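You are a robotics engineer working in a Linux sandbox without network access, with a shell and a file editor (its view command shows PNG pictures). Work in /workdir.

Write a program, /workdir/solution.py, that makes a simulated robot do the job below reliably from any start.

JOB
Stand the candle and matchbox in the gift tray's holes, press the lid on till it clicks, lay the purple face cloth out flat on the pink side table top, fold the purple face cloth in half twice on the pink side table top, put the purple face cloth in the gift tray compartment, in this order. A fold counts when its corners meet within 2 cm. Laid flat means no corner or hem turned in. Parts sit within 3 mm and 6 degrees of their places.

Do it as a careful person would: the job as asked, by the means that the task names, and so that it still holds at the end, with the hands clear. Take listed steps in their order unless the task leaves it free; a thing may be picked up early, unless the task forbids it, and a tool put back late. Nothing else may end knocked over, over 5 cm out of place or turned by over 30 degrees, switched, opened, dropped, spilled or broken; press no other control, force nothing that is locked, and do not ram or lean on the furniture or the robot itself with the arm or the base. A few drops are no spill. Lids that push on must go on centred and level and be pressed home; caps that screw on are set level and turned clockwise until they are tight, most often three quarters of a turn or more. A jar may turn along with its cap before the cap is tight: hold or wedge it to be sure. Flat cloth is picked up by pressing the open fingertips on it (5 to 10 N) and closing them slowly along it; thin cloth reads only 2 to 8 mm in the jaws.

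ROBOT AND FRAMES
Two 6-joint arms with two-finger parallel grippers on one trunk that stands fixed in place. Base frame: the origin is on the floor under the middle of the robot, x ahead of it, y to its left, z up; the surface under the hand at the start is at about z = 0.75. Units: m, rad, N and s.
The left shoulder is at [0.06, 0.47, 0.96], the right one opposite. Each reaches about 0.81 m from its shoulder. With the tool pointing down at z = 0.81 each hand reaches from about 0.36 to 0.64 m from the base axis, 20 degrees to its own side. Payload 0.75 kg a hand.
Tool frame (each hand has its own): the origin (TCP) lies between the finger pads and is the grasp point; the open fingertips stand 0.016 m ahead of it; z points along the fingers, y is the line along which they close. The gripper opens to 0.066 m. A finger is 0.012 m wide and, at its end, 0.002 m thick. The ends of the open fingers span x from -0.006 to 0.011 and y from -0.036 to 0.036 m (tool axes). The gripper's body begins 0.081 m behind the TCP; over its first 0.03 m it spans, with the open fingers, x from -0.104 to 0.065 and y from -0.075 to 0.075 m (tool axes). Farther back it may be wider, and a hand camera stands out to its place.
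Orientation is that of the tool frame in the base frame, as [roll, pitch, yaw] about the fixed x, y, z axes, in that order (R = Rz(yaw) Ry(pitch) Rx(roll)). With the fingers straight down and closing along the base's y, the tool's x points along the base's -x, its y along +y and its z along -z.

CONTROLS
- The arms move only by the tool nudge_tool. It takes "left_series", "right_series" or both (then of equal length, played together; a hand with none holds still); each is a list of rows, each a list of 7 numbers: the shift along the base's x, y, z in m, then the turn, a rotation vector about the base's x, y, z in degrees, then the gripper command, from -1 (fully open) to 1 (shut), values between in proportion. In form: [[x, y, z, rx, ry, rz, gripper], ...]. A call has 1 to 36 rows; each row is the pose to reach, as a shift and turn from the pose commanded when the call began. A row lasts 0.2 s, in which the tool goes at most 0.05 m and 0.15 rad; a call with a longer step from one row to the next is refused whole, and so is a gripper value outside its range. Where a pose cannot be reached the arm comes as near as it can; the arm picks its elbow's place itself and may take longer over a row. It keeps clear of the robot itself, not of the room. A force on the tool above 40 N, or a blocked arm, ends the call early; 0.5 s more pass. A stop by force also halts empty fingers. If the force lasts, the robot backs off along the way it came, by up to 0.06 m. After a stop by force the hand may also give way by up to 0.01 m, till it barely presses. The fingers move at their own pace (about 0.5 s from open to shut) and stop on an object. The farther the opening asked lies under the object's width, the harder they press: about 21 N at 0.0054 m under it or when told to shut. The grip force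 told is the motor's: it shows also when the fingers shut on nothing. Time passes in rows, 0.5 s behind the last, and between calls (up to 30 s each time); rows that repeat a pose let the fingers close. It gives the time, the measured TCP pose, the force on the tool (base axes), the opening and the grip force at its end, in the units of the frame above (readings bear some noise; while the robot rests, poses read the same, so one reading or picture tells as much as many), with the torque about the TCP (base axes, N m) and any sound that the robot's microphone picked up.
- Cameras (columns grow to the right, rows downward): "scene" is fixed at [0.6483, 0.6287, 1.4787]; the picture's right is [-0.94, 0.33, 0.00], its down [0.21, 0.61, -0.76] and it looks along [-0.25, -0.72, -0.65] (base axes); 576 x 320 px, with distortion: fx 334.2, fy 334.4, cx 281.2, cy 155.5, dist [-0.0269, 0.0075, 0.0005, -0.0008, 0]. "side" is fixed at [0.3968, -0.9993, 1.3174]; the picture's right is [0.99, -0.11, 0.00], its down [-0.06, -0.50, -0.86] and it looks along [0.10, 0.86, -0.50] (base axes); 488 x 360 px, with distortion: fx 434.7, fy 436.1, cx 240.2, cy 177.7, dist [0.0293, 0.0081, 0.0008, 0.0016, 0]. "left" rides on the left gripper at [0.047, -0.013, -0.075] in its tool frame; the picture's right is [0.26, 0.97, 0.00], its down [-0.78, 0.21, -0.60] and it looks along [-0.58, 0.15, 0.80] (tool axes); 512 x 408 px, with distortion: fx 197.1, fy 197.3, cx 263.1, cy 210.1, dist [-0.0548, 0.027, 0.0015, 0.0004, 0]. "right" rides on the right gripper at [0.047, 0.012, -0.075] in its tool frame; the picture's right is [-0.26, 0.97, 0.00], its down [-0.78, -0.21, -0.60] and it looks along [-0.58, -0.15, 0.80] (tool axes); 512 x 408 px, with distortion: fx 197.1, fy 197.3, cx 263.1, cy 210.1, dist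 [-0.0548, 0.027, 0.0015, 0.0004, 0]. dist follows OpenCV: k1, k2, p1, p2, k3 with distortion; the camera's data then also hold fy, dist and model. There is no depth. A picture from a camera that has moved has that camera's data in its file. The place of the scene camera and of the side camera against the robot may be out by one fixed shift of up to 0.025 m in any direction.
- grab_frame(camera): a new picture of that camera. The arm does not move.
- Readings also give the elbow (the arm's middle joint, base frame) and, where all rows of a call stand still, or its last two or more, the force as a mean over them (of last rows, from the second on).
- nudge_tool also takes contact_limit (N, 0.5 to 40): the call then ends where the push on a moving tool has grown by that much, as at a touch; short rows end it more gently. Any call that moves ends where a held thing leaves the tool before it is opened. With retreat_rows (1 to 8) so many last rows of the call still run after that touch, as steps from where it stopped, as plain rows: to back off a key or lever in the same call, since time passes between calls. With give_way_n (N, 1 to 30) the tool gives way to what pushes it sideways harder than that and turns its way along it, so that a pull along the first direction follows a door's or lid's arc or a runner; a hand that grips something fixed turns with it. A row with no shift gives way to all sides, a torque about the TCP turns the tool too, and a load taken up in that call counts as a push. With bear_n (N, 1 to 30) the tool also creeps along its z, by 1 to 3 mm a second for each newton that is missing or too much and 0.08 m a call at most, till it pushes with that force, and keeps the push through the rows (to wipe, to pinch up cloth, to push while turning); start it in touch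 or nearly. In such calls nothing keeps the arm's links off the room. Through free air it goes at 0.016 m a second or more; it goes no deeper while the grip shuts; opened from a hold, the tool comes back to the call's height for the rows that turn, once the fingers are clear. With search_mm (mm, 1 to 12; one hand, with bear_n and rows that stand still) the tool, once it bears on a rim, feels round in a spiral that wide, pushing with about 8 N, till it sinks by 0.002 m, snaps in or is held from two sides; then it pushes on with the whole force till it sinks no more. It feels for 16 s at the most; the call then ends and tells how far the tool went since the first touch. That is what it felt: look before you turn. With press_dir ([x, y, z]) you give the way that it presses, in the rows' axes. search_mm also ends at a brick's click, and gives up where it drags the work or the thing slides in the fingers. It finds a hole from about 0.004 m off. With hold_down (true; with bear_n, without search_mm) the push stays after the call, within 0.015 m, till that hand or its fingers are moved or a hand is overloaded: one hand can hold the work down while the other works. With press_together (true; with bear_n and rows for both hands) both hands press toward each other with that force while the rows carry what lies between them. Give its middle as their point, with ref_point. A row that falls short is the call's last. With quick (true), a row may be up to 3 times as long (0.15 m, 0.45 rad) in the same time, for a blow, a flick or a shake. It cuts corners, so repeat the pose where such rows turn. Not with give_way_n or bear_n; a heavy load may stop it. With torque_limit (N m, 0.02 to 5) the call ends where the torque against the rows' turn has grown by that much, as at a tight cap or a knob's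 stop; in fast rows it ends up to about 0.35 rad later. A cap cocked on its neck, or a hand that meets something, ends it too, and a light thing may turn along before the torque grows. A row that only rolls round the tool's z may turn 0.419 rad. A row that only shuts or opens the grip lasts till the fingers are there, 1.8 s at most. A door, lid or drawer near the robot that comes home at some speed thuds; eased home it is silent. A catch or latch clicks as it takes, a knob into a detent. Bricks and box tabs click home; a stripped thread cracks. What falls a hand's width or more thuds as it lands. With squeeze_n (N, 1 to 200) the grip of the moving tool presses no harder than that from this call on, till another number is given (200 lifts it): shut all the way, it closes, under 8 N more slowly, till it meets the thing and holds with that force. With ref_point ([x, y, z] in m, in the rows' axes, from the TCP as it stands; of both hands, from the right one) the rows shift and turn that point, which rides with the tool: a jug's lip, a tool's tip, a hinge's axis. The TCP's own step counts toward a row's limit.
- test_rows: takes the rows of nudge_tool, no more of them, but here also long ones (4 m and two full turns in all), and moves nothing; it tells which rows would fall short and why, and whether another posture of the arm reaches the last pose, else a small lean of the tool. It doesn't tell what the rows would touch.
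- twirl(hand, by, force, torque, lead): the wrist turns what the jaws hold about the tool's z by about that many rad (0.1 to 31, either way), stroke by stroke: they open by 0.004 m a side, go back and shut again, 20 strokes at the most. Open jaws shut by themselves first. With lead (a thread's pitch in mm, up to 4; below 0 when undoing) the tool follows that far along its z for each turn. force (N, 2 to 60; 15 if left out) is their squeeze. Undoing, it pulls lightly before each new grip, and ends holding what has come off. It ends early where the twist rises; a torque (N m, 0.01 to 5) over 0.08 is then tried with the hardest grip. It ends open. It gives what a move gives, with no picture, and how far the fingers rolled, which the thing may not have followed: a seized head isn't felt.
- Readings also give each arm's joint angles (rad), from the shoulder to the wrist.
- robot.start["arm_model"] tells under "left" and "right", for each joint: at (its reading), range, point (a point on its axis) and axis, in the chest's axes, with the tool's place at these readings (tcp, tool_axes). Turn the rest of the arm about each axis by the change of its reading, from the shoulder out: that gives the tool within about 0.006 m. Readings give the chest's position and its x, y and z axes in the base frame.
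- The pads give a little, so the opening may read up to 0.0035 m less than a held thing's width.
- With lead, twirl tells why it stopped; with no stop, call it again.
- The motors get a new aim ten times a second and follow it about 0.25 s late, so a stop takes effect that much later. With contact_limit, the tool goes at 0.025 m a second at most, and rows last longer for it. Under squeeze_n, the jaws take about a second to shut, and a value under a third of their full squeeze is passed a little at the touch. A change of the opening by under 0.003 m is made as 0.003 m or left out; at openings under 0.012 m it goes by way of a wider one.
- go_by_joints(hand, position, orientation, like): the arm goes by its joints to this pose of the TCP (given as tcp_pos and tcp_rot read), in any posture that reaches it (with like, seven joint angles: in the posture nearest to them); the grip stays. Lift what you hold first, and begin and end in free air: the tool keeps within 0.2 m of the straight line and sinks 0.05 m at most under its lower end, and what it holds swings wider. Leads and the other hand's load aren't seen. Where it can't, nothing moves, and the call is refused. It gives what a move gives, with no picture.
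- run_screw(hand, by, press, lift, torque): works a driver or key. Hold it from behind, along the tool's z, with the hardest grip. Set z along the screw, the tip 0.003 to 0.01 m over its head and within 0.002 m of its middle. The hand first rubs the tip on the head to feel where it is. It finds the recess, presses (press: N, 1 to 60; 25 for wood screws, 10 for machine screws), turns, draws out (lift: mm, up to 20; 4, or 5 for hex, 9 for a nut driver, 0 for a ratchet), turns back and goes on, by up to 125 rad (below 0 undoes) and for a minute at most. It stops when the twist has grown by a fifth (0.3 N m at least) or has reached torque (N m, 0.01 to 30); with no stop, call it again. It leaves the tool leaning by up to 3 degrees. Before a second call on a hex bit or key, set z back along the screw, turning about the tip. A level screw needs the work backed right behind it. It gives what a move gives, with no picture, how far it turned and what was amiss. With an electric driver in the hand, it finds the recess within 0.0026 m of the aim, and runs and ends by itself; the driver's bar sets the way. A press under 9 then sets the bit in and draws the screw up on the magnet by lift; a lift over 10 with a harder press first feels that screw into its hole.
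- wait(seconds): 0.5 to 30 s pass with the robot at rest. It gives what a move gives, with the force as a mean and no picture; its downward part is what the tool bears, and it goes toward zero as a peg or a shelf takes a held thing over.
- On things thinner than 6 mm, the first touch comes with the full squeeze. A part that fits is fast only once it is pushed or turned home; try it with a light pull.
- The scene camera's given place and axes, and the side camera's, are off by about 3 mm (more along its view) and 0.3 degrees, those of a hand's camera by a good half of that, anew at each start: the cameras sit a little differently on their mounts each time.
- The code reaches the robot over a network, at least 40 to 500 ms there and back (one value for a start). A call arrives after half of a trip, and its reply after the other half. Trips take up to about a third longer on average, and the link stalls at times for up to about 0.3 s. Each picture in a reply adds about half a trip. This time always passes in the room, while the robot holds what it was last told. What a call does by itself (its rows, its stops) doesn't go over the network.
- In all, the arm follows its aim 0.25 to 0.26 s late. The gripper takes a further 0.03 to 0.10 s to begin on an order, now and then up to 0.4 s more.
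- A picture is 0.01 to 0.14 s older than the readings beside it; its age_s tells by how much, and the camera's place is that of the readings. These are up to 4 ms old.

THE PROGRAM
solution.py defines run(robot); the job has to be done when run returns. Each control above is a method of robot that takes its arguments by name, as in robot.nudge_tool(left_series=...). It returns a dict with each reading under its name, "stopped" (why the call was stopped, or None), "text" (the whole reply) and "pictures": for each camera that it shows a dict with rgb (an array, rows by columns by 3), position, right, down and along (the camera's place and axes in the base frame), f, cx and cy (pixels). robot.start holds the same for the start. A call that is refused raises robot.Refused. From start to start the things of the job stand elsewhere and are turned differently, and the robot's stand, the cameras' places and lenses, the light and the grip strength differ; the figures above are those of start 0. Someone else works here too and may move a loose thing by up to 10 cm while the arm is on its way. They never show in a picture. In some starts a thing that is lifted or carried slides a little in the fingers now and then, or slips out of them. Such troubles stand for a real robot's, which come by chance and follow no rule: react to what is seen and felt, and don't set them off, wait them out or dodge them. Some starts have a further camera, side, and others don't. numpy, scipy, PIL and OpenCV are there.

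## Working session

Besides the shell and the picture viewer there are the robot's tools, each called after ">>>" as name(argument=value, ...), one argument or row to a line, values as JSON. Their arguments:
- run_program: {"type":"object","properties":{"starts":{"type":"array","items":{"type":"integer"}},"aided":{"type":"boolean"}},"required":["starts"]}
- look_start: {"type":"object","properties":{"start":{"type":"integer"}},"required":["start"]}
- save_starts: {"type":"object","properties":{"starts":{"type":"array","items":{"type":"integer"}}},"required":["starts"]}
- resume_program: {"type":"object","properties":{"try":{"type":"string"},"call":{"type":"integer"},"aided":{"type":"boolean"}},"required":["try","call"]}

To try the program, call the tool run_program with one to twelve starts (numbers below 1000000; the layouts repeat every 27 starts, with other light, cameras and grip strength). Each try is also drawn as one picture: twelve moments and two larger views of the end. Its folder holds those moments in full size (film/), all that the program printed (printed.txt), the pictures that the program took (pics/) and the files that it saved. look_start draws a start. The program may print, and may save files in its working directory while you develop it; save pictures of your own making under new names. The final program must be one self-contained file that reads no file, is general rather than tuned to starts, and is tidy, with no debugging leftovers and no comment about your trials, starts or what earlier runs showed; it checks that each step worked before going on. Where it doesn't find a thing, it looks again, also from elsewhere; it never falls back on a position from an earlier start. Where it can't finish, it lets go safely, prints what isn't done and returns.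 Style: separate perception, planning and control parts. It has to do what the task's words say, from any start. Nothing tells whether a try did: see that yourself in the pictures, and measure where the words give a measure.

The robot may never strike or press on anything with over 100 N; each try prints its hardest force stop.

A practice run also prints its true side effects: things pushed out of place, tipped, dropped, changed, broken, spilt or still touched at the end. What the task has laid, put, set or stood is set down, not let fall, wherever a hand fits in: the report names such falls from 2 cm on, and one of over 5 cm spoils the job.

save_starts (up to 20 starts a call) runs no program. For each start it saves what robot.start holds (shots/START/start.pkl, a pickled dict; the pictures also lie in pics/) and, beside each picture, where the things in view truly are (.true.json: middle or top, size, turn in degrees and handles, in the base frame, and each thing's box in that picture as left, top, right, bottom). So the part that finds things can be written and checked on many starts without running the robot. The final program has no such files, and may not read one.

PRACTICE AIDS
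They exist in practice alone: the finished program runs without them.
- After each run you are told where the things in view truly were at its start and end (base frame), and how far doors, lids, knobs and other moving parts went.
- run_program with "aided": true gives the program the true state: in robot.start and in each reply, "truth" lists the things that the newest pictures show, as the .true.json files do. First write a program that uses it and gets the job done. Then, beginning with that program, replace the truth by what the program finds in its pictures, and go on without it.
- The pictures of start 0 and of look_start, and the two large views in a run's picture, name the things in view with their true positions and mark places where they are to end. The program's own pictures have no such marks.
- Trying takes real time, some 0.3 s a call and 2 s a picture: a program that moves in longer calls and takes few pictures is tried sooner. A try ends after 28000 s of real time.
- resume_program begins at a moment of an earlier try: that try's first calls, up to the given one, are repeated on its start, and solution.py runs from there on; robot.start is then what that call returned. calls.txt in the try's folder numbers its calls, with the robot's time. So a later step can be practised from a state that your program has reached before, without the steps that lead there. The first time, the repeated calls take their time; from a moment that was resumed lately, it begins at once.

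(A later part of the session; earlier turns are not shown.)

View /workdir/dev/m.png

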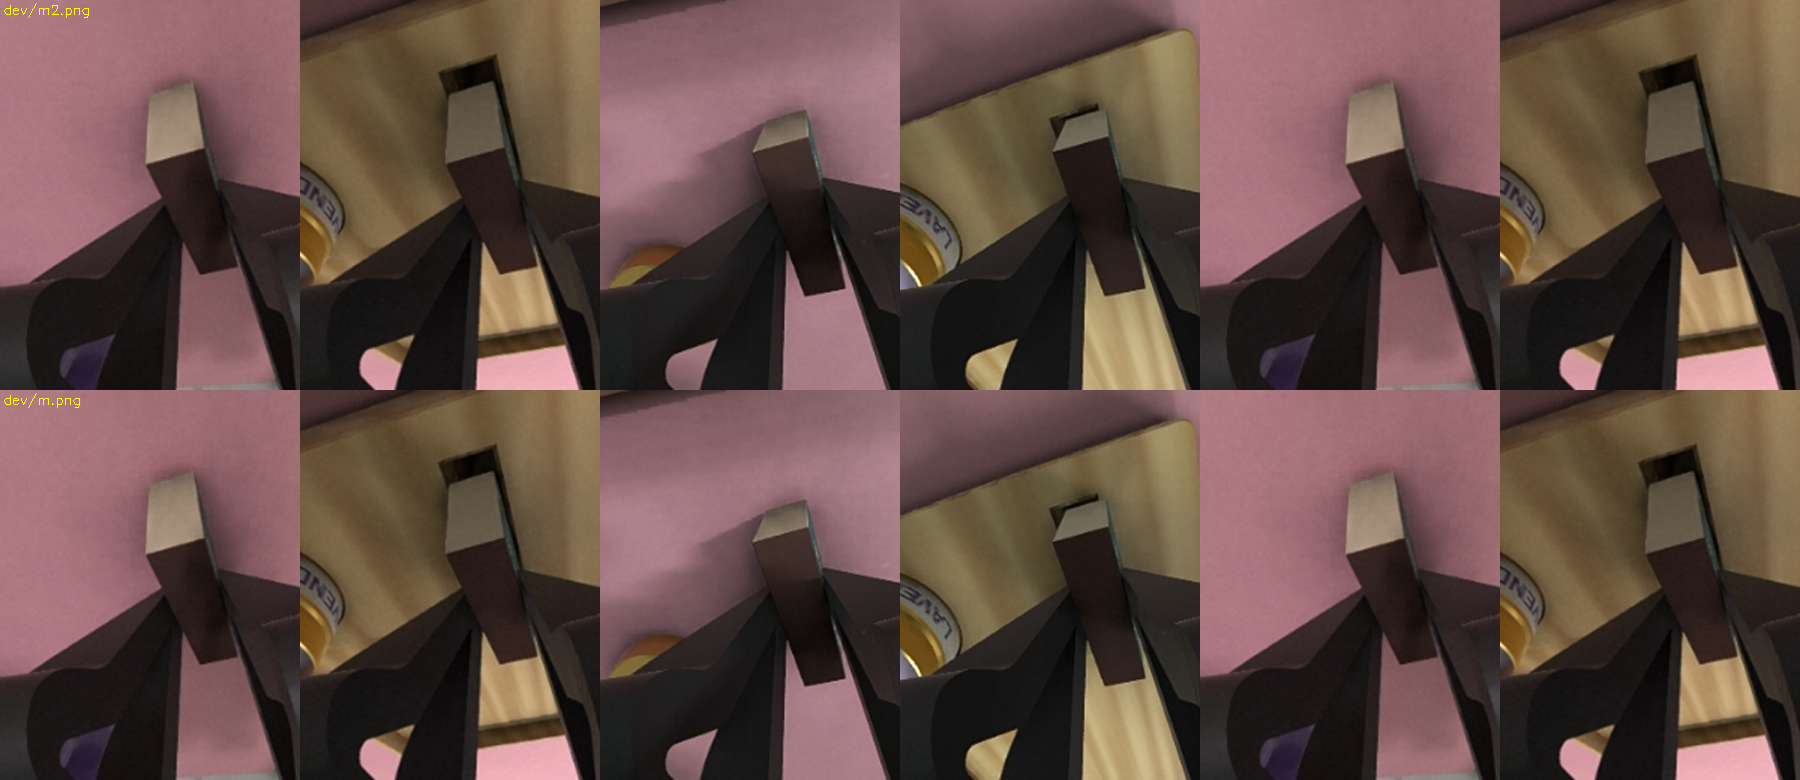

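```bash
cd /workdir && ls && ls dev dev/src && wc -l dev/src/* && cat dev/build.py
```

```text
dev
pics
runs
shots
solution.py
start0
dev:
ba.pkl
big.py
build.py
cal.pkl
clib.py
e1.py
e10.py
e11.py
e12.py
e13.py
e2.py
e3.py
e4.py
e5.py
e6.py
e7.py
e8.py
e9.py
ev.py
explib.py
fake.py
geo0.py
harness.py
layouts.png
lib.py
m.png
m2.png
mont.py
parts.pkl
plib.py
pr.sh
rr.sh
show.py
snaps.py
src
st.sh
summ.py
summ2.py
t1.py
t10.py
t11.py
t12.py
t13.py
t14.py
t15.py
t16.py
t17.py
t18.py
t19.py
t2.py
t20.py
t21.py
t22.py
t23.py
t24.py
t25.py
t26.py
t27.py
t28.py
t29.py
t3.py
t30.py
t31.py
t32.py
t33.py
t34.py
t35.py
t36.py
t4.py
t5.py
t6.py
t7.py
t8.py
t9.py
xlib.py
ylib.py

dev/src:
10_base.py
20_view.py
22_parts.py
24_cloth.py
30_control.py
40_start.py
42_part_plan.py
44_cloth_plan.py
  213 dev/src/10_base.py
  450 dev/src/20_view.py
  160 dev/src/22_parts.py
  132 dev/src/24_cloth.py
  174 dev/src/30_control.py
   29 dev/src/40_start.py
  220 dev/src/42_part_plan.py
  394 dev/src/44_cloth_plan.py
 1772 total
"""build.py [experiment files...] [--final]: writes solution.py"""
import sys,glob
args=[a for a in sys.argv[1:] if not a.startswith('--')]
parts=[open(f).read().rstrip('\n')+'\n' for f in sorted(glob.glob('/workdir/dev/src/*.py'))]
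text='\n\n'.join(parts)
if '--final' not in sys.argv:
    text+=''.join('\n\n'+open(a).read() for a in args)+open('/workdir/dev/harness.py').read()
compile(text,'solution.py','exec')
open('/workdir/solution.py','w').write(text); print(len(text.split('\n')),'lines')
```

```bash
cd /workdir && cat dev/src/10_base.py dev/src/20_view.py
```

```text
"""Pack a gift tray with two arms: candle, matchbox, lid, then a flattened and folded face cloth.

The file has four parts: geometry, perception, control and planning. The motors' readings are a
few degrees out, so every hand picture is also used to calibrate its arm against the edges of the
table and the tray. Planning and control work in these corrected poses (4 x 4 matrices, base frame).
"""
from copy import copy
from dataclasses import dataclass
from functools import cache
from itertools import product

import cv2
import numpy as np
from scipy.ndimage import gaussian_filter1d, map_coordinates, maximum_filter1d
from scipy.spatial.transform import Rotation

# Sizes of the things, in metres. The tray's frame has its y towards the compartment.
TABLE_Z = 0.75
TABLE_HALF = np.array([0.2605, 0.61])
TRAY_HALF = np.array([0.102, 0.141])
TRAY_HEIGHT = 0.0243
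TRAY_FLOOR = 0.005
ROUND_HOLE = np.array([0.0421, -0.0986])
SLOT = np.array([-0.0561, -0.0987])
COMPARTMENT = np.array([0.0, 0.039])
COMPARTMENT_HALF = 0.095
CLOTH_SIDE = 0.27
CLOTH_THICKNESS = 0.004

# What the hands keep clear of: the front and the height of the robot's platform, and the parts
# of the table, in its frame, from an x and a y on, that hold other things up to a height.
PLATFORM = (0.205, 0.135)
CLUTTER = [(0.135, 0.075, 0.11), (0.09, 0.29, 0.13), (-0.3, 0.52, 0.06), (0.25, -1.0, 1.0)]

# The gripper, in its tool frame. A finger's outline is given for zero opening: both corners of
# its tip and a point on each of the two edges that lead back from them. The body's is one half.
FULL_OPENING = 0.066
FINGERTIP = np.array([0.003, 0.0, 0.016])
FINGER_END = np.array([[-0.004, 0.0, 0.015], [0.009, 0.0, 0.017]])
FINGER_OUTLINE = np.array([[8.25, 0.62, 17.96], [-0.64, -0.5, 14.93],
                           [18.75, 18.47, -29.87], [-17.28, 4.18, -30.08]]) / 1000
HAND_BODY = np.array([[0.065, 0.02], [0.02, 0.075], [-0.02, 0.075], [-0.055, 0.03], [-0.104, 0.02]])
SIDES = ("left", "right")
UP = np.array([0.0, 0.0, 1.0])


class Unfinished(Exception):
    """A step cannot be completed."""


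# ======================================================================================
# Geometry
# ======================================================================================

def unit(vector):
    return vector / (np.linalg.norm(vector, axis=-1, keepdims=True) + 1e-12)


def heading(angle):
    return np.array([np.cos(angle), np.sin(angle)])


def bearing(vector):
    return np.arctan2(vector[1], vector[0])


def left_of(vector):
    return unit(np.array([-vector[1], vector[0]]))


def crossing(point, direction, other_point, other_direction):
    share = np.linalg.lstsq(np.c_[direction, -other_direction], other_point - point, rcond=None)[0][0]
    return point + share * direction


def wrap(angle, period=2 * np.pi):
    return (angle + period / 2) % period - period / 2


def at_height(xy, height=0.0):
    """Points of the plan, raised to a height over the table."""
    xy = np.asarray(xy, float)[..., :2]
    return np.concatenate([xy, np.full(xy.shape[:-1] + (1,), TABLE_Z + height)], axis=-1)


def turn(rotvec):
    return cv2.Rodrigues(np.asarray(rotvec, float))[0]


def rotvec_of(matrix):
    return Rotation.from_matrix(matrix[:3, :3]).as_rotvec()


def frame(rotation=np.eye(3), origin=(0, 0, 0)):
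    pose = np.eye(4)
    pose[:3, :3], pose[:3, 3] = rotation, origin
    return pose


def invert(pose):
    return frame(pose[:3, :3].T, -pose[:3, :3].T @ pose[:3, 3])


def carry(pose, points):
    return np.asarray(points) @ pose[:3, :3].T + pose[:3, 3]


def shifted(pose, shift):
    return frame(pose[:3, :3], pose[:3, 3] + shift)


def twisted(pose, twist):
    """The pose shifted by twist[:3] and turned about its own origin by twist[3:]."""
    return frame(turn(twist[3:]) @ pose[:3, :3], pose[:3, 3] + twist[:3])


def twist_between(start, end):
    return np.r_[end[:3, 3] - start[:3, 3], rotvec_of(end[:3, :3] @ start[:3, :3].T)]


def on_table(x, y, yaw):
    return frame(turn(UP * yaw), (x, y, TABLE_Z))


def rectangle(half):
    return np.array([[-1, -1], [1, -1], [1, 1], [-1, 1]]) * np.asarray(half, float)


def upright(yaw):
    """A hand's rotation with the fingers straight down. Its camera looks along the yaw, its jaws close across it."""
    return turn(UP * yaw) @ np.diag([-1.0, 1.0, -1.0])


def leaning(rotation, lean, towards):
    """A hand's rotation with the fingers swung towards a bearing."""
    return turn(np.r_[heading(towards - np.pi / 2), 0] * lean) @ rotation


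def tip_pose(tip, rotation):
    return frame(rotation, np.asarray(tip) - rotation @ FINGERTIP)


def hand_pose(tip, yaw, lean=0.0, towards=None):
    return tip_pose(tip, leaning(upright(yaw), lean, yaw if towards is None else towards))


def yaw_of(pose):
    return bearing([pose[1, 1], -pose[0, 1]])


def hand_points(pose, gap):
    """Points that outline a hand's fingers and body."""
    finger = np.concatenate(np.linspace(FINGER_OUTLINE[:2], FINGER_OUTLINE[2:], 5)) + [0, gap / 2, 0]
    half = np.concatenate([finger] + [np.c_[HAND_BODY, np.full(len(HAND_BODY), z)] for z in (-0.081, -0.12)])
    return carry(pose, np.r_[half, half * [1, -1, 1]])


def distance_between(poses, gap=0.0):
    """The room that is left between the two hands."""
    left, right = (hand_points(poses[side], gap) for side in SIDES)
    return np.linalg.norm(left[:, None] - right, axis=2).min()


def room_over(points, tops):
    """The least distance between points and things that reach from the table up to their tops."""
    offsets = points[:, None] - tops
    return np.linalg.norm(np.maximum(offsets, [-np.inf, -np.inf, 0]), axis=2).min()


class Linkage:
    """Kinematics of one arm."""

    def __init__(self, model, chest):
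        self.real = np.any(model["axis"], axis=1)
        self.zero = np.array(model["at"])[self.real]
        self.limits = np.array(model["range"])[self.real]
        self.axes = unit(np.array(model["axis"])[self.real]) @ chest[:3, :3].T
        self.points = carry(chest, np.array(model["point"])[self.real])
        axes = Rotation.from_matrix(np.transpose(model["tool_axes"])).as_matrix()
        self.tool = chest @ frame(axes, model["tcp"])
        self.shoulder = self.points[1]

    def forward(self, angles):
        """Tool pose, its Jacobian and the joints' places."""
        pose, axes, points = np.eye(4), [], []
        for axis, point, angle in zip(self.axes, self.points, angles - self.zero):
            axes.append(pose[:3, :3] @ axis)
            points.append(carry(pose, point))
            rotation = turn(axis * angle)
            pose = pose @ frame(rotation, point - rotation @ point)
        pose, axes, points = pose @ self.tool, np.array(axes), np.array(points)
        return pose, np.r_[np.cross(axes, pose[:3, 3] - points).T, axes.T], points

    def inverse(self, pose, angles):
        """Joint angles for a pose, found from nearby ones."""
        for _ in range(25):
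            now, jacobian, _ = self.forward(angles)
            error = twist_between(now, pose)
            if np.linalg.norm(error) < 2e-4:
                break
            step = np.linalg.solve(jacobian.T @ jacobian + 2e-4 * np.eye(6), jacobian.T @ error)
            angles = np.clip(angles + step / max(1, np.abs(step).max() / 0.5), *self.limits.T)
        return angles

    def stretch(self, pose):
        """Distance from the shoulder to the wrist that a tool pose needs."""
        wrist = carry(pose @ invert(self.tool), self.points[4])
        return np.linalg.norm(wrist - self.shoulder)

    def azimuth(self, point):
        return bearing(np.asarray(point)[:2] - self.shoulder[:2])


# ======================================================================================
# Perception
# ======================================================================================

# Colours are held as log(red / green), log(blue / green), log(brightness) and the amount of yellow.
# An edge is known by the way in which these change outwards.
PINK = np.array([0.30, 0.05])
RIM_EDGE = np.array([0.0, 0.0, 0.0, -1.0])
FOOT_EDGE = np.array([0.0, 1.0, 0.0, 0.0])
TABLE_EDGE = np.array([-1.0, 0.0, 0.0, 0.0])
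FINGER_EDGE = np.array([0.0, 0.0, 0.5, 0.0])
WAX_EDGE = np.array([0.3, -1.0, 0.0, 0.0])


def camera_pose(picture):
    axes = np.transpose([picture["right"], picture["down"], picture["along"]])
    return frame(Rotation.from_matrix(axes).as_matrix(), picture["position"])


def grown(mask, radius):
    disc = cv2.getStructuringElement(cv2.MORPH_ELLIPSE, (2 * radius + 1,) * 2)
    return cv2.dilate(mask.astype(np.uint8), disc) > 0


def shrunk(mask, radius):
    return ~grown(~mask, radius)


def blobs(mask, least):
    """Connected regions of at least that many pixels, the largest first."""
    count, labels, stats, _ = cv2.connectedComponentsWithStats(mask.astype(np.uint8))
    areas = stats[:, cv2.CC_STAT_AREA]
    return [labels == k for k in sorted(range(1, count), key=lambda k: -areas[k]) if areas[k] >= least]


def sample(image, uv, outside=None):
    mode = dict(mode="nearest") if outside is None else dict(mode="constant", cval=outside)
    return map_coordinates(image, [uv[..., 1], uv[..., 0]], order=1, output=np.float32, **mode)


class View:
    """A picture with its camera: projection, colour classes and edge search."""

    def __init__(self, picture):
        self.rgb = np.asarray(picture["rgb"])
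        self.pose = camera_pose(picture)
        self.focal = np.array([picture["f"], picture.get("fy", picture["f"])])
        self.centre = np.array([picture["cx"], picture["cy"]])
        self.distortion = np.array(picture.get("dist", np.zeros(5)), float)
        self.hidden = self.covered = self.table = np.zeros(self.rgb.shape[:2], bool)
        red, green, blue = cv2.split(cv2.GaussianBlur(self.rgb.astype(np.float32), (0, 0), 0.7) + 6)
        self.colour = np.array([np.log(red / green), np.log(blue / green), np.log((red + green + blue) / 3)])
        tint, warmth = np.tensordot([[1, 1.3], [1, -1]], self.colour[:2] - PINK[:, None, None], 1)
        table = (np.abs(tint) < 0.15) & (np.abs(warmth) < 0.38) & (red > 90)
        if table.mean() > 0.03:
            self.colour[:2] += (PINK - np.median(self.colour[:2, table], axis=1))[:, None, None]
            self.colour[2] -= np.median(self.colour[2, table])
        else:
            self.colour[2] -= np.log(160)
        redness, blueness, light = self.colour
        self.colour = np.array([redness, blueness, light, (PINK[1] - blueness) * np.exp(light)], np.float32)
        self.dark = light < -1.2
        self.pink = (np.hypot(redness - PINK[0], blueness - PINK[1]) < 0.115) & (light > -0.95)
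        self.yellow = (blueness < -0.2) & (redness > 0) & (light > -1.5)
        self.gold = (blueness < -0.5) & (redness > 0)
        self.wax = (np.hypot(redness - 0.07, blueness - 0.13) < 0.085) & ~self.dark
        brown = (redness > 0.17) & (np.abs(blueness + 0.1) < 0.12) & (light < -0.6) & ~self.pink
        self.card = brown | (redness < -0.1)
        self.purple = (blueness - redness > 0.0) & (blueness > 0.2) & (redness > 0.04)

    def project(self, points):
        local = carry(invert(self.pose), points)
        x, y = np.moveaxis(local[..., :2] / np.maximum(local[..., 2:], 1e-3), -1, 0)
        k1, k2, p1, p2, k3 = self.distortion
        r2 = np.minimum(x * x + y * y, 3.5)
        radial = 1 + r2 * (k1 + r2 * (k2 + r2 * k3))
        bent = np.stack([x * radial + 2 * p1 * x * y + p2 * (r2 + 2 * x * x),
                         y * radial + 2 * p2 * x * y + p1 * (r2 + 2 * y * y)], axis=-1)
        return np.clip(bent * self.focal + self.centre, -5000, 5000)

    def ground(self, uv, height=0.0):
        """Where the rays through these pixels meet a level plane over the table."""
        matrix = np.array([[self.focal[0], 0, self.centre[0]], [0, self.focal[1], self.centre[1]], [0, 0, 1]])
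        flat = cv2.undistortPointsIter(np.asarray(uv, float).reshape(-1, 1, 2), matrix, self.distortion,
                                       None, None, (cv2.TERM_CRITERIA_COUNT, 20, 0))[:, 0]
        rays = np.c_[flat, np.ones(len(flat))] @ self.pose[:3, :3].T
        return self.pose[:3, 3] + rays * (TABLE_Z + height - self.pose[2, 3]) / np.minimum(rays[:, 2:], -1e-3)

    def sees(self, points):
        return sample(self.hidden, self.project(points), outside=1) < 0.5

    def region(self, outline):
        """Mask of the pixels inside a closed outline in space."""
        ends = np.roll(outline, -1, axis=0)
        dense = np.concatenate([np.linspace(a, b, 24, endpoint=False) for a, b in zip(outline, ends)])
        mask = np.zeros(self.hidden.shape, np.uint8)
        return cv2.fillPoly(mask, [np.round(self.project(dense)).astype(np.int32)], 1) > 0

    def slopes(self, points, normals):
        """How far each point's image moves along its normal, per metre along x, y and z."""
        moved = self.project(points[:, None] + 1e-5 * np.eye(3)) - self.project(points)[:, None]
        return np.einsum("nkj,nj->nk", moved, normals) / 1e-5

    def normals(self, points, tangents, outwards):
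        """Image normals of edges, pointing to the given side."""
        uv = self.project(points)
        along = unit(self.project(points + 1e-4 * tangents) - uv)
        normals = np.c_[along[:, 1], -along[:, 0]]
        return normals * np.sign(np.sum((self.project(points + 1e-4 * outwards) - uv) * normals, axis=1))[:, None]

    def find_edges(self, points, normals, radius, contrast):
        """The strongest colour step of a kind near each point, along its normal, and whether there is one."""
        steps = np.arange(-radius - 2.5, radius + 2.6, 0.5)
        uv = self.project(points)
        lines = uv[:, None] + steps[None, :, None] * normals[:, None]
        across = np.c_[normals[:, 1], -normals[:, 0]][:, None]
        profiles = np.array([sum(sample(channel, lines + k * across) for k in (-1.2, 0, 1.2)) / 3
                             for channel in self.colour])
        change = 2 * gaussian_filter1d(profiles, 1.6, axis=2, order=1, mode="nearest")
        strength = np.einsum("knm,nk->nm", change, np.broadcast_to(contrast, (len(points), 4)))
        strength[sample(self.hidden, lines, outside=1) > 0] = 0
        rank = strength * np.exp(-0.5 * (steps / (1.5 * radius)) ** 2)
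        best = 4 + np.argmax(rank[:, 4:-4], axis=1)
        before, peak, after = (strength[np.arange(len(best)), best + k] for k in (-1, 0, 1))
        found = (peak > 0.03) & (np.minimum(before, after) > 0) & (peak > 0.97 * np.maximum(before, after))
        offset = steps[best] + 0.5 * np.clip(0.5 * (before - after) / (before - 2 * peak + after - 1e-9), -1, 1)
        return uv + offset[:, None] * normals, found


def robust_weights(errors, scale):
    return 1 / (1 + (errors / scale) ** 2) ** 2


def finger_outlines(opening):
    return [FINGER_OUTLINE * [1, sign, 1] + [0, sign * opening / 2, 0] for sign in (1, -1)]


def finger_mask(view, mount, opening):
    """Pixels that the hand's own fingers may cover."""
< truncated lines 353-394 >
...xs, ys, indexing="ij"), axis=-1), height)
    votes = np.zeros(grid.shape[:2], np.float32)
    for view, mask in zip(views, inside):
        known = ~view.hidden & ~view.dark
        votes += sample(np.where(mask, 1.0, -1.0) * known, view.project(grid), outside=0)
    votes = np.clip(votes, -1, 1)
    reach = np.arange(-np.ceil(np.hypot(*half) / cell) - 4, np.ceil(np.hypot(*half) / cell) + 5) * cell
    offsets = np.stack(np.meshgrid(reach, reach, indexing="ij"), axis=-1)
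    best = (-np.inf, None)
    for yaw in yaws:
        beyond = np.max(np.abs(offsets @ turn(UP * yaw)[:2, :2]) - half, axis=-1)
        kernel = np.where(beyond < 0, 1.0, np.where(beyond < 0.03, -1.0, 0.0)) * (beyond > -0.06)
        score = cv2.filter2D(votes, -1, kernel.astype(np.float32), borderType=cv2.BORDER_CONSTANT)
        i, j = np.unravel_index(np.argmax(score), score.shape)
        best = max(best, (score[i, j] / np.abs(kernel).sum(), (xs[i], ys[j], yaw)), key=lambda b: b[0])
    return np.array(best[1]) if best[0] > 0.25 else None


class World:
    """Kalman filter over both arms' joint errors and the places of the table and the tray.

    An arm's error is a fixed offset per joint, a sag that grows with each joint's load, and
    some play that is forgotten as the joints move.
    """

    ARM = {"left": np.arange(0, 15), "right": np.arange(15, 30)}
    TABLE, TRAY = np.arange(30, 33), np.arange(33, 36)
    OFFSET_SD = np.array([0.015, 0.015, 0.015, 0.05, 0.04, 0.06])
    SAG_SD = np.array([0.008, 0.008, 0.006])
    PLAY_SD = np.array([0.0022, 0.0025, 0.003, 0.004, 0.004, 0.004])

    def __init__(self, start):
        chest = frame(np.transpose(start["chest axes"]), start["chest position"])
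        self.linkage = {side: Linkage(start["arm_model"][side], chest) for side in SIDES}
        self.state, self.covariance = np.zeros(36), np.eye(36)
        self.angles, self.reading, self.opening, self.told_mount, self.mount = {}, {}, {}, {}, {}
        for side in SIDES:
            index = self.ARM[side]
            self.covariance[index, index] = np.r_[self.OFFSET_SD, self.SAG_SD, self.PLAY_SD] ** 2
        self.take_readings(start)
        for side in SIDES:
            self._assume_small_tip_error(side)
            picture = start["pictures"][side]
            self.told_mount[side] = invert(self.reading[side]) @ camera_pose(picture)
            self.mount[side] = fit_mount(picture, self.told_mount[side], self.opening[side])

    def _assume_small_tip_error(self, side):
        effect = np.zeros((3, 36))
        effect[:, self.ARM[side]] = self._corrected(side, self.angles[side], self.reading[side])[1][:3]
        spread = effect @ self.covariance @ effect.T + 0.006 ** 2 * np.eye(3)
        self.covariance -= self.covariance @ effect.T @ np.linalg.solve(spread, effect @ self.covariance)

    def _corrected(self, side, angles, reading):
        """True tool pose for a reading, and how it depends on the arm's part of the state."""
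        linkage = self.linkage[side]
        told, jacobian, joints = linkage.forward(angles)
        wrist_load = np.clip(jacobian[2, 4] / 0.03, -1, 1)
        sag = np.zeros((6, 3))
        sag[[1, 2, 4], [0, 1, 2]] = jacobian[2, 1] / 0.4, jacobian[2, 2] / 0.3, wrist_load
        basis = np.c_[np.eye(6), sag, np.eye(6)]
        true = linkage.forward(angles + basis @ self.state[self.ARM[side]])[0]
        return true @ invert(told) @ reading, jacobian @ basis

    def take_readings(self, reply):
        for side in SIDES:
            angles = np.array(reply[side + "_joint angles"])[self.linkage[side].real]
            moved = np.abs(angles - self.angles.get(side, angles))
            kept = np.exp(-moved / 0.25) * np.where(moved > 0.0015, 0.85, 0.99)
            play = self.ARM[side][9:]
            self.state[play] *= kept
            self.covariance[play] *= kept[:, None]
            self.covariance[:, play] *= kept
            self.covariance[play, play] += (1 - kept ** 2) * self.PLAY_SD ** 2
            self.angles[side] = angles
            rotation = Rotation.from_euler("xyz", reply[side + "_tcp_rot"]).as_matrix()
            self.reading[side] = frame(rotation, reply[side + "_tcp_pos"])
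            self.opening[side] = reply[side + "_width"]

    def tool(self, side):
        return self._corrected(side, self.angles[side], self.reading[side])[0]

    def tip(self, side):
        return carry(self.tool(side), FINGERTIP)

    def felt_height(self, side, height, doubt=0.002):
        """Correct an arm by the height over the table at which its fingers bear on something."""
        tool, effect = self._corrected(side, self.angles[side], self.reading[side])
        lowest = min(carry(tool, FINGER_END), key=lambda point: point[2])
        slope = np.zeros(36)
        slope[self.ARM[side]] = np.r_[UP, np.cross(lowest - tool[:3, 3], UP)] @ effect
        error, spread = lowest[2] - TABLE_Z - height, slope @ self.covariance @ slope + doubt ** 2
        if abs(error) < 0.012:
            gain = self.covariance @ slope / spread
            self.state -= gain * error
            self.covariance -= spread * np.outer(gain, gain)
        return error

    def reading_for(self, side, pose, angles):
        """What the arm will read when it truly is at a pose, and its joint angles there."""
        angles = self.linkage[side].inverse(pose, angles)
        return invert(self._corrected(side, angles, pose)[0] @ invert(pose)) @ pose, angles

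    @property
    def table(self):
        return on_table(*self.state[self.TABLE])

    @property
    def tray(self):
        return on_table(*self.state[self.TRAY])

    def in_tray(self, xy, height=0.0):
        return carry(self.tray, np.r_[xy, height])

    def table_outline(self, inset=0.0, height=0.0):
        return carry(self.table, np.c_[rectangle(TABLE_HALF - inset), np.full(4, height)])

    def floor(self, point):
        """The height over the table of what a cloth would lie on at a point."""
        local = carry(invert(self.tray), at_height(point))[:2]
        if np.all(np.abs(local - COMPARTMENT) < COMPARTMENT_HALF):
            return TRAY_FLOOR
        return TRAY_HEIGHT * np.all(np.abs(local) < TRAY_HALF)

    def is_cluttered(self, points):
        """Which points lie among the ornaments, in the wall or in the robot's platform."""
        x, y, z = carry(invert(self.table), points).T
        tops = [(points[:, 0] < PLATFORM[0]) * PLATFORM[1]]
        tops += [(x > from_x) * (y > from_y) * top for from_x, from_y, top in CLUTTER]
        return np.maximum(z, 0) < np.max(tops, axis=0)

    def is_free(self, points):
        """Whether points keep clear of the packed tray and of all that is not part of the job."""
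        u, v, z = carry(invert(self.tray), points).T
        over_tray = (np.abs(u) < TRAY_HALF[0] + 0.008) & (np.abs(v) < TRAY_HALF[1] + 0.008)
        over_tray &= np.maximum(np.abs(u), np.abs(v - COMPARTMENT[1])) > COMPARTMENT_HALF - 0.008
        in_tray = over_tray & (z < np.where(v < ROUND_HOLE[1] + 0.04, 0.07, TRAY_HEIGHT + 0.006))
        return not np.any(in_tray | self.is_cluttered(points))

    def tray_mask(self, view, margin=0.0):
        base = rectangle(TRAY_HALF + margin)
        foot, top = (carry(self.tray, np.c_[base, np.full(4, z)]) for z in (0, TRAY_HEIGHT))
        walls = [np.array([foot[k - 1], foot[k], top[k], top[k - 1]]) for k in range(4)]
        return np.any([view.region(face) for face in [top] + walls], axis=0)

    def guess(self, index, place):
        self.state[index] = place
        self.covariance[index], self.covariance[:, index] = 0, 0
        self.covariance[index, index] = np.array([0.025, 0.025, 0.05]) ** 2

    def find_table(self, views):
        place = find_rectangle(views, [v.pink | v.yellow | v.purple for v in views], TABLE_HALF, 0.0,
                               np.radians([-6, -3, 0, 3, 6]))
        if place is not None:
            self.guess(self.TABLE, place)
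        return place is not None

    def find_tray(self, views):
        over = [v.yellow & v.region(self.table_outline(-0.03)) for v in views]
        place = find_rectangle(views, over, TRAY_HALF, TRAY_HEIGHT / 2, np.radians(np.arange(-90, 90, 5)))
        if place is not None:
            self.guess(self.TRAY, place)
        return place is not None

    def orient_tray(self, view):
        """Turn the tray's frame so that its slot lies where the picture shows one."""
        along = np.linspace(-0.018, 0.018, 7)
        line = np.c_[np.full(7, SLOT[0]), SLOT[1] + along, np.full(7, TRAY_HEIGHT)]
        darkness = []
        for flip in ([1, 1, 1], [-1, -1, 1]):
            inside, beside = (carry(self.tray, (line + [dx, 0, 0]) * flip) for dx in (0, 0.025))
            seen = view.sees(inside).all() and view.sees(beside).all()
            light = [sample(view.colour[2], view.project(points)).mean() for points in (beside, inside)]
            darkness.append(light[0] - light[1] if seen else 0.0)
        if max(darkness) > 0.2 and darkness[1] > darkness[0]:
            self.state[self.TRAY[2]] = wrap(self.state[self.TRAY[2]] + np.pi)
        return max(darkness) > 0.2

    def _edges(self, camera):
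        """Points on the outlines of the tray and of the table near it, as a camera sees them.

        Each comes with its tangent and outward direction and the number of its edge, the tray's from 4 on.
        """
        rows = []
        for first, pose, half, spacing in ((0, self.table, TABLE_HALF, 0.01), (4, self.tray, TRAY_HALF, 0.005)):
            eye, corners = carry(invert(pose), camera[:3, 3]), rectangle(half)
            for k, (a, b) in enumerate(zip(corners, np.roll(corners, -1, axis=0))):
                along = unit(b - a)
                out = np.array([along[1], -along[0]])
                outside = (eye[:2] - a) @ out / eye[2]
                if first and 0.02 < outside < 0.25:
                    continue
                distances = np.arange(0.01, np.linalg.norm(b - a) - 0.008, spacing)[:, None]
                points = carry(pose, np.r_[a, TRAY_HEIGHT * (first and outside < 0.1)] + distances * np.r_[along, 0])
                rows += [np.r_[point, pose[:3, :2] @ along, pose[:3, :2] @ out, first + k] for point in points]
        rows = np.array(rows)
        rows = rows[np.abs(carry(invert(self.table), rows[:, :3] - self.tray[:3, 3] + self.table[:3, 3])[:, 1]) < 0.6]
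        return rows[:, :3], rows[:, 3:6], rows[:, 6:9], rows[:, 9].astype(int)

    def hand_view(self, side, picture):
        """A hand's picture as a view, placed by what is known so far."""
        view = View(picture)
        self.reading[side] = view.pose @ invert(self.told_mount[side])
        view.side, view.angles, view.reading = side, self.angles[side], self.reading[side]
        view.hidden = finger_mask(view, self.mount[side], self.opening[side])
        view.pose = self.tool(side) @ self.mount[side]
        view.table = view.region(self.table_outline(0.012))
        return view

    def _match_edges(self, view, radius):
        """Pair the outlines with a view's edges. Returns a function that gives their normal equations."""
        edges = self._edges(view.pose)
        free = view.sees(edges[0]) & (sample(view.covered | grown(view.purple, 3), view.project(edges[0])) < 0.5)
        points, tangents, outwards, edge = (values[free] for values in edges)
        on_tray, normals = edge >= 4, view.normals(points, tangents, outwards)
        contrast = np.where(points[:, 2:] > TABLE_Z + 0.01, RIM_EDGE, np.where(on_tray[:, None], FOOT_EDGE, TABLE_EDGE))
        pixels, found = view.find_edges(points, normals, radius, contrast)
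        inside, outside = (sample(view.pink, pixels + step * normals) > 0.5 for step in (-2.5, 2.5))
        found &= np.where(on_tray, sample(view.yellow, pixels - 2.5 * normals) > 0.5, inside & ~outside)
        variance = 0.4 ** 2 + np.bincount(edge, found, 8)[edge] * np.where(on_tray, 0.08, 0.25) ** 2 + (radius / 8) ** 2
        local = np.where(on_tray[:, None], carry(invert(self.tray), points), carry(invert(self.table), points))

        def equations():
            tool, effect = self._corrected(view.side, view.angles, view.reading)
            view.pose = tool @ self.mount[view.side]
            now = np.where(on_tray[:, None], carry(self.tray, local), carry(self.table, local))
            errors, slopes = np.sum((view.project(now) - pixels) * normals, axis=1), view.slopes(now, normals)
            jacobian = np.zeros((len(now), 36))
            jacobian[:, self.ARM[view.side]] = -np.c_[slopes, np.cross(now - tool[:3, 3], slopes)] @ effect
            for chosen, index in ((on_tray, self.TRAY), (~on_tray, self.TABLE)):
                spin = np.cross(now - at_height(self.state[index[:2]]), slopes)[:, 2]
                jacobian[:, index] = np.c_[slopes[:, :2], spin] * chosen[:, None]
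            good = found & (np.abs(errors) < 1.3)
            view.tray_match, view.table_match = (good[chosen].mean() if chosen.sum() > 25 else 1.0
                                                 for chosen in (on_tray, ~on_tray))
            weighted = jacobian.T * found * robust_weights(errors, 0.6 * radius) / variance
            return np.c_[weighted @ jacobian, weighted @ errors]

        return equations

    def _without_play(self, system, side):
        """A view's normal equations when the play in its joints is a matter of that view alone."""
        play = self.ARM[side][9:]
        system = system - system[:, play] @ np.linalg.solve(system[np.ix_(play, play)] + np.diag(self.PLAY_SD ** -2), system[play])
        system[play], system[:, play] = 0, 0
        return system

    def register(self, views, radii=(9, 5, 3, 2)):
        """Correct the state, and so the views' poses, by the edges in views from the hands.

        Each view's tray_match then tells what share of the tray's visible outline is where expected.
        """
        prior_state, prior = self.state.copy(), np.linalg.inv(self.covariance)
        for radius in radii:
            for view in views:
                view.pose = self._corrected(view.side, view.angles, view.reading)[0] @ self.mount[view.side]
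            matches = [self._match_edges(view, radius) for view in views]
            for _ in range(3):
                systems = [match() for match in matches]
                if len(views) > 1:
                    systems = [self._without_play(system, view.side) for system, view in zip(systems, views)]
                system = np.c_[prior, prior @ (self.state - prior_state)] + sum(systems)
                self.state -= np.linalg.solve(system[:, :-1], system[:, -1])
        self.covariance = np.linalg.inv(system[:, :-1])
        self.covariance[self.TRAY, self.TRAY] += np.array([2e-4, 2e-4, 1e-3]) ** 2

    def calibrate(self, views):
        """A first fit to several views at once, from far off. Tells whether they agree with it."""
        self.register(views, (32, 32, 24, 16, 12, 8, 5, 4))
        return min(view.tray_match for view in views) > 0.3
```

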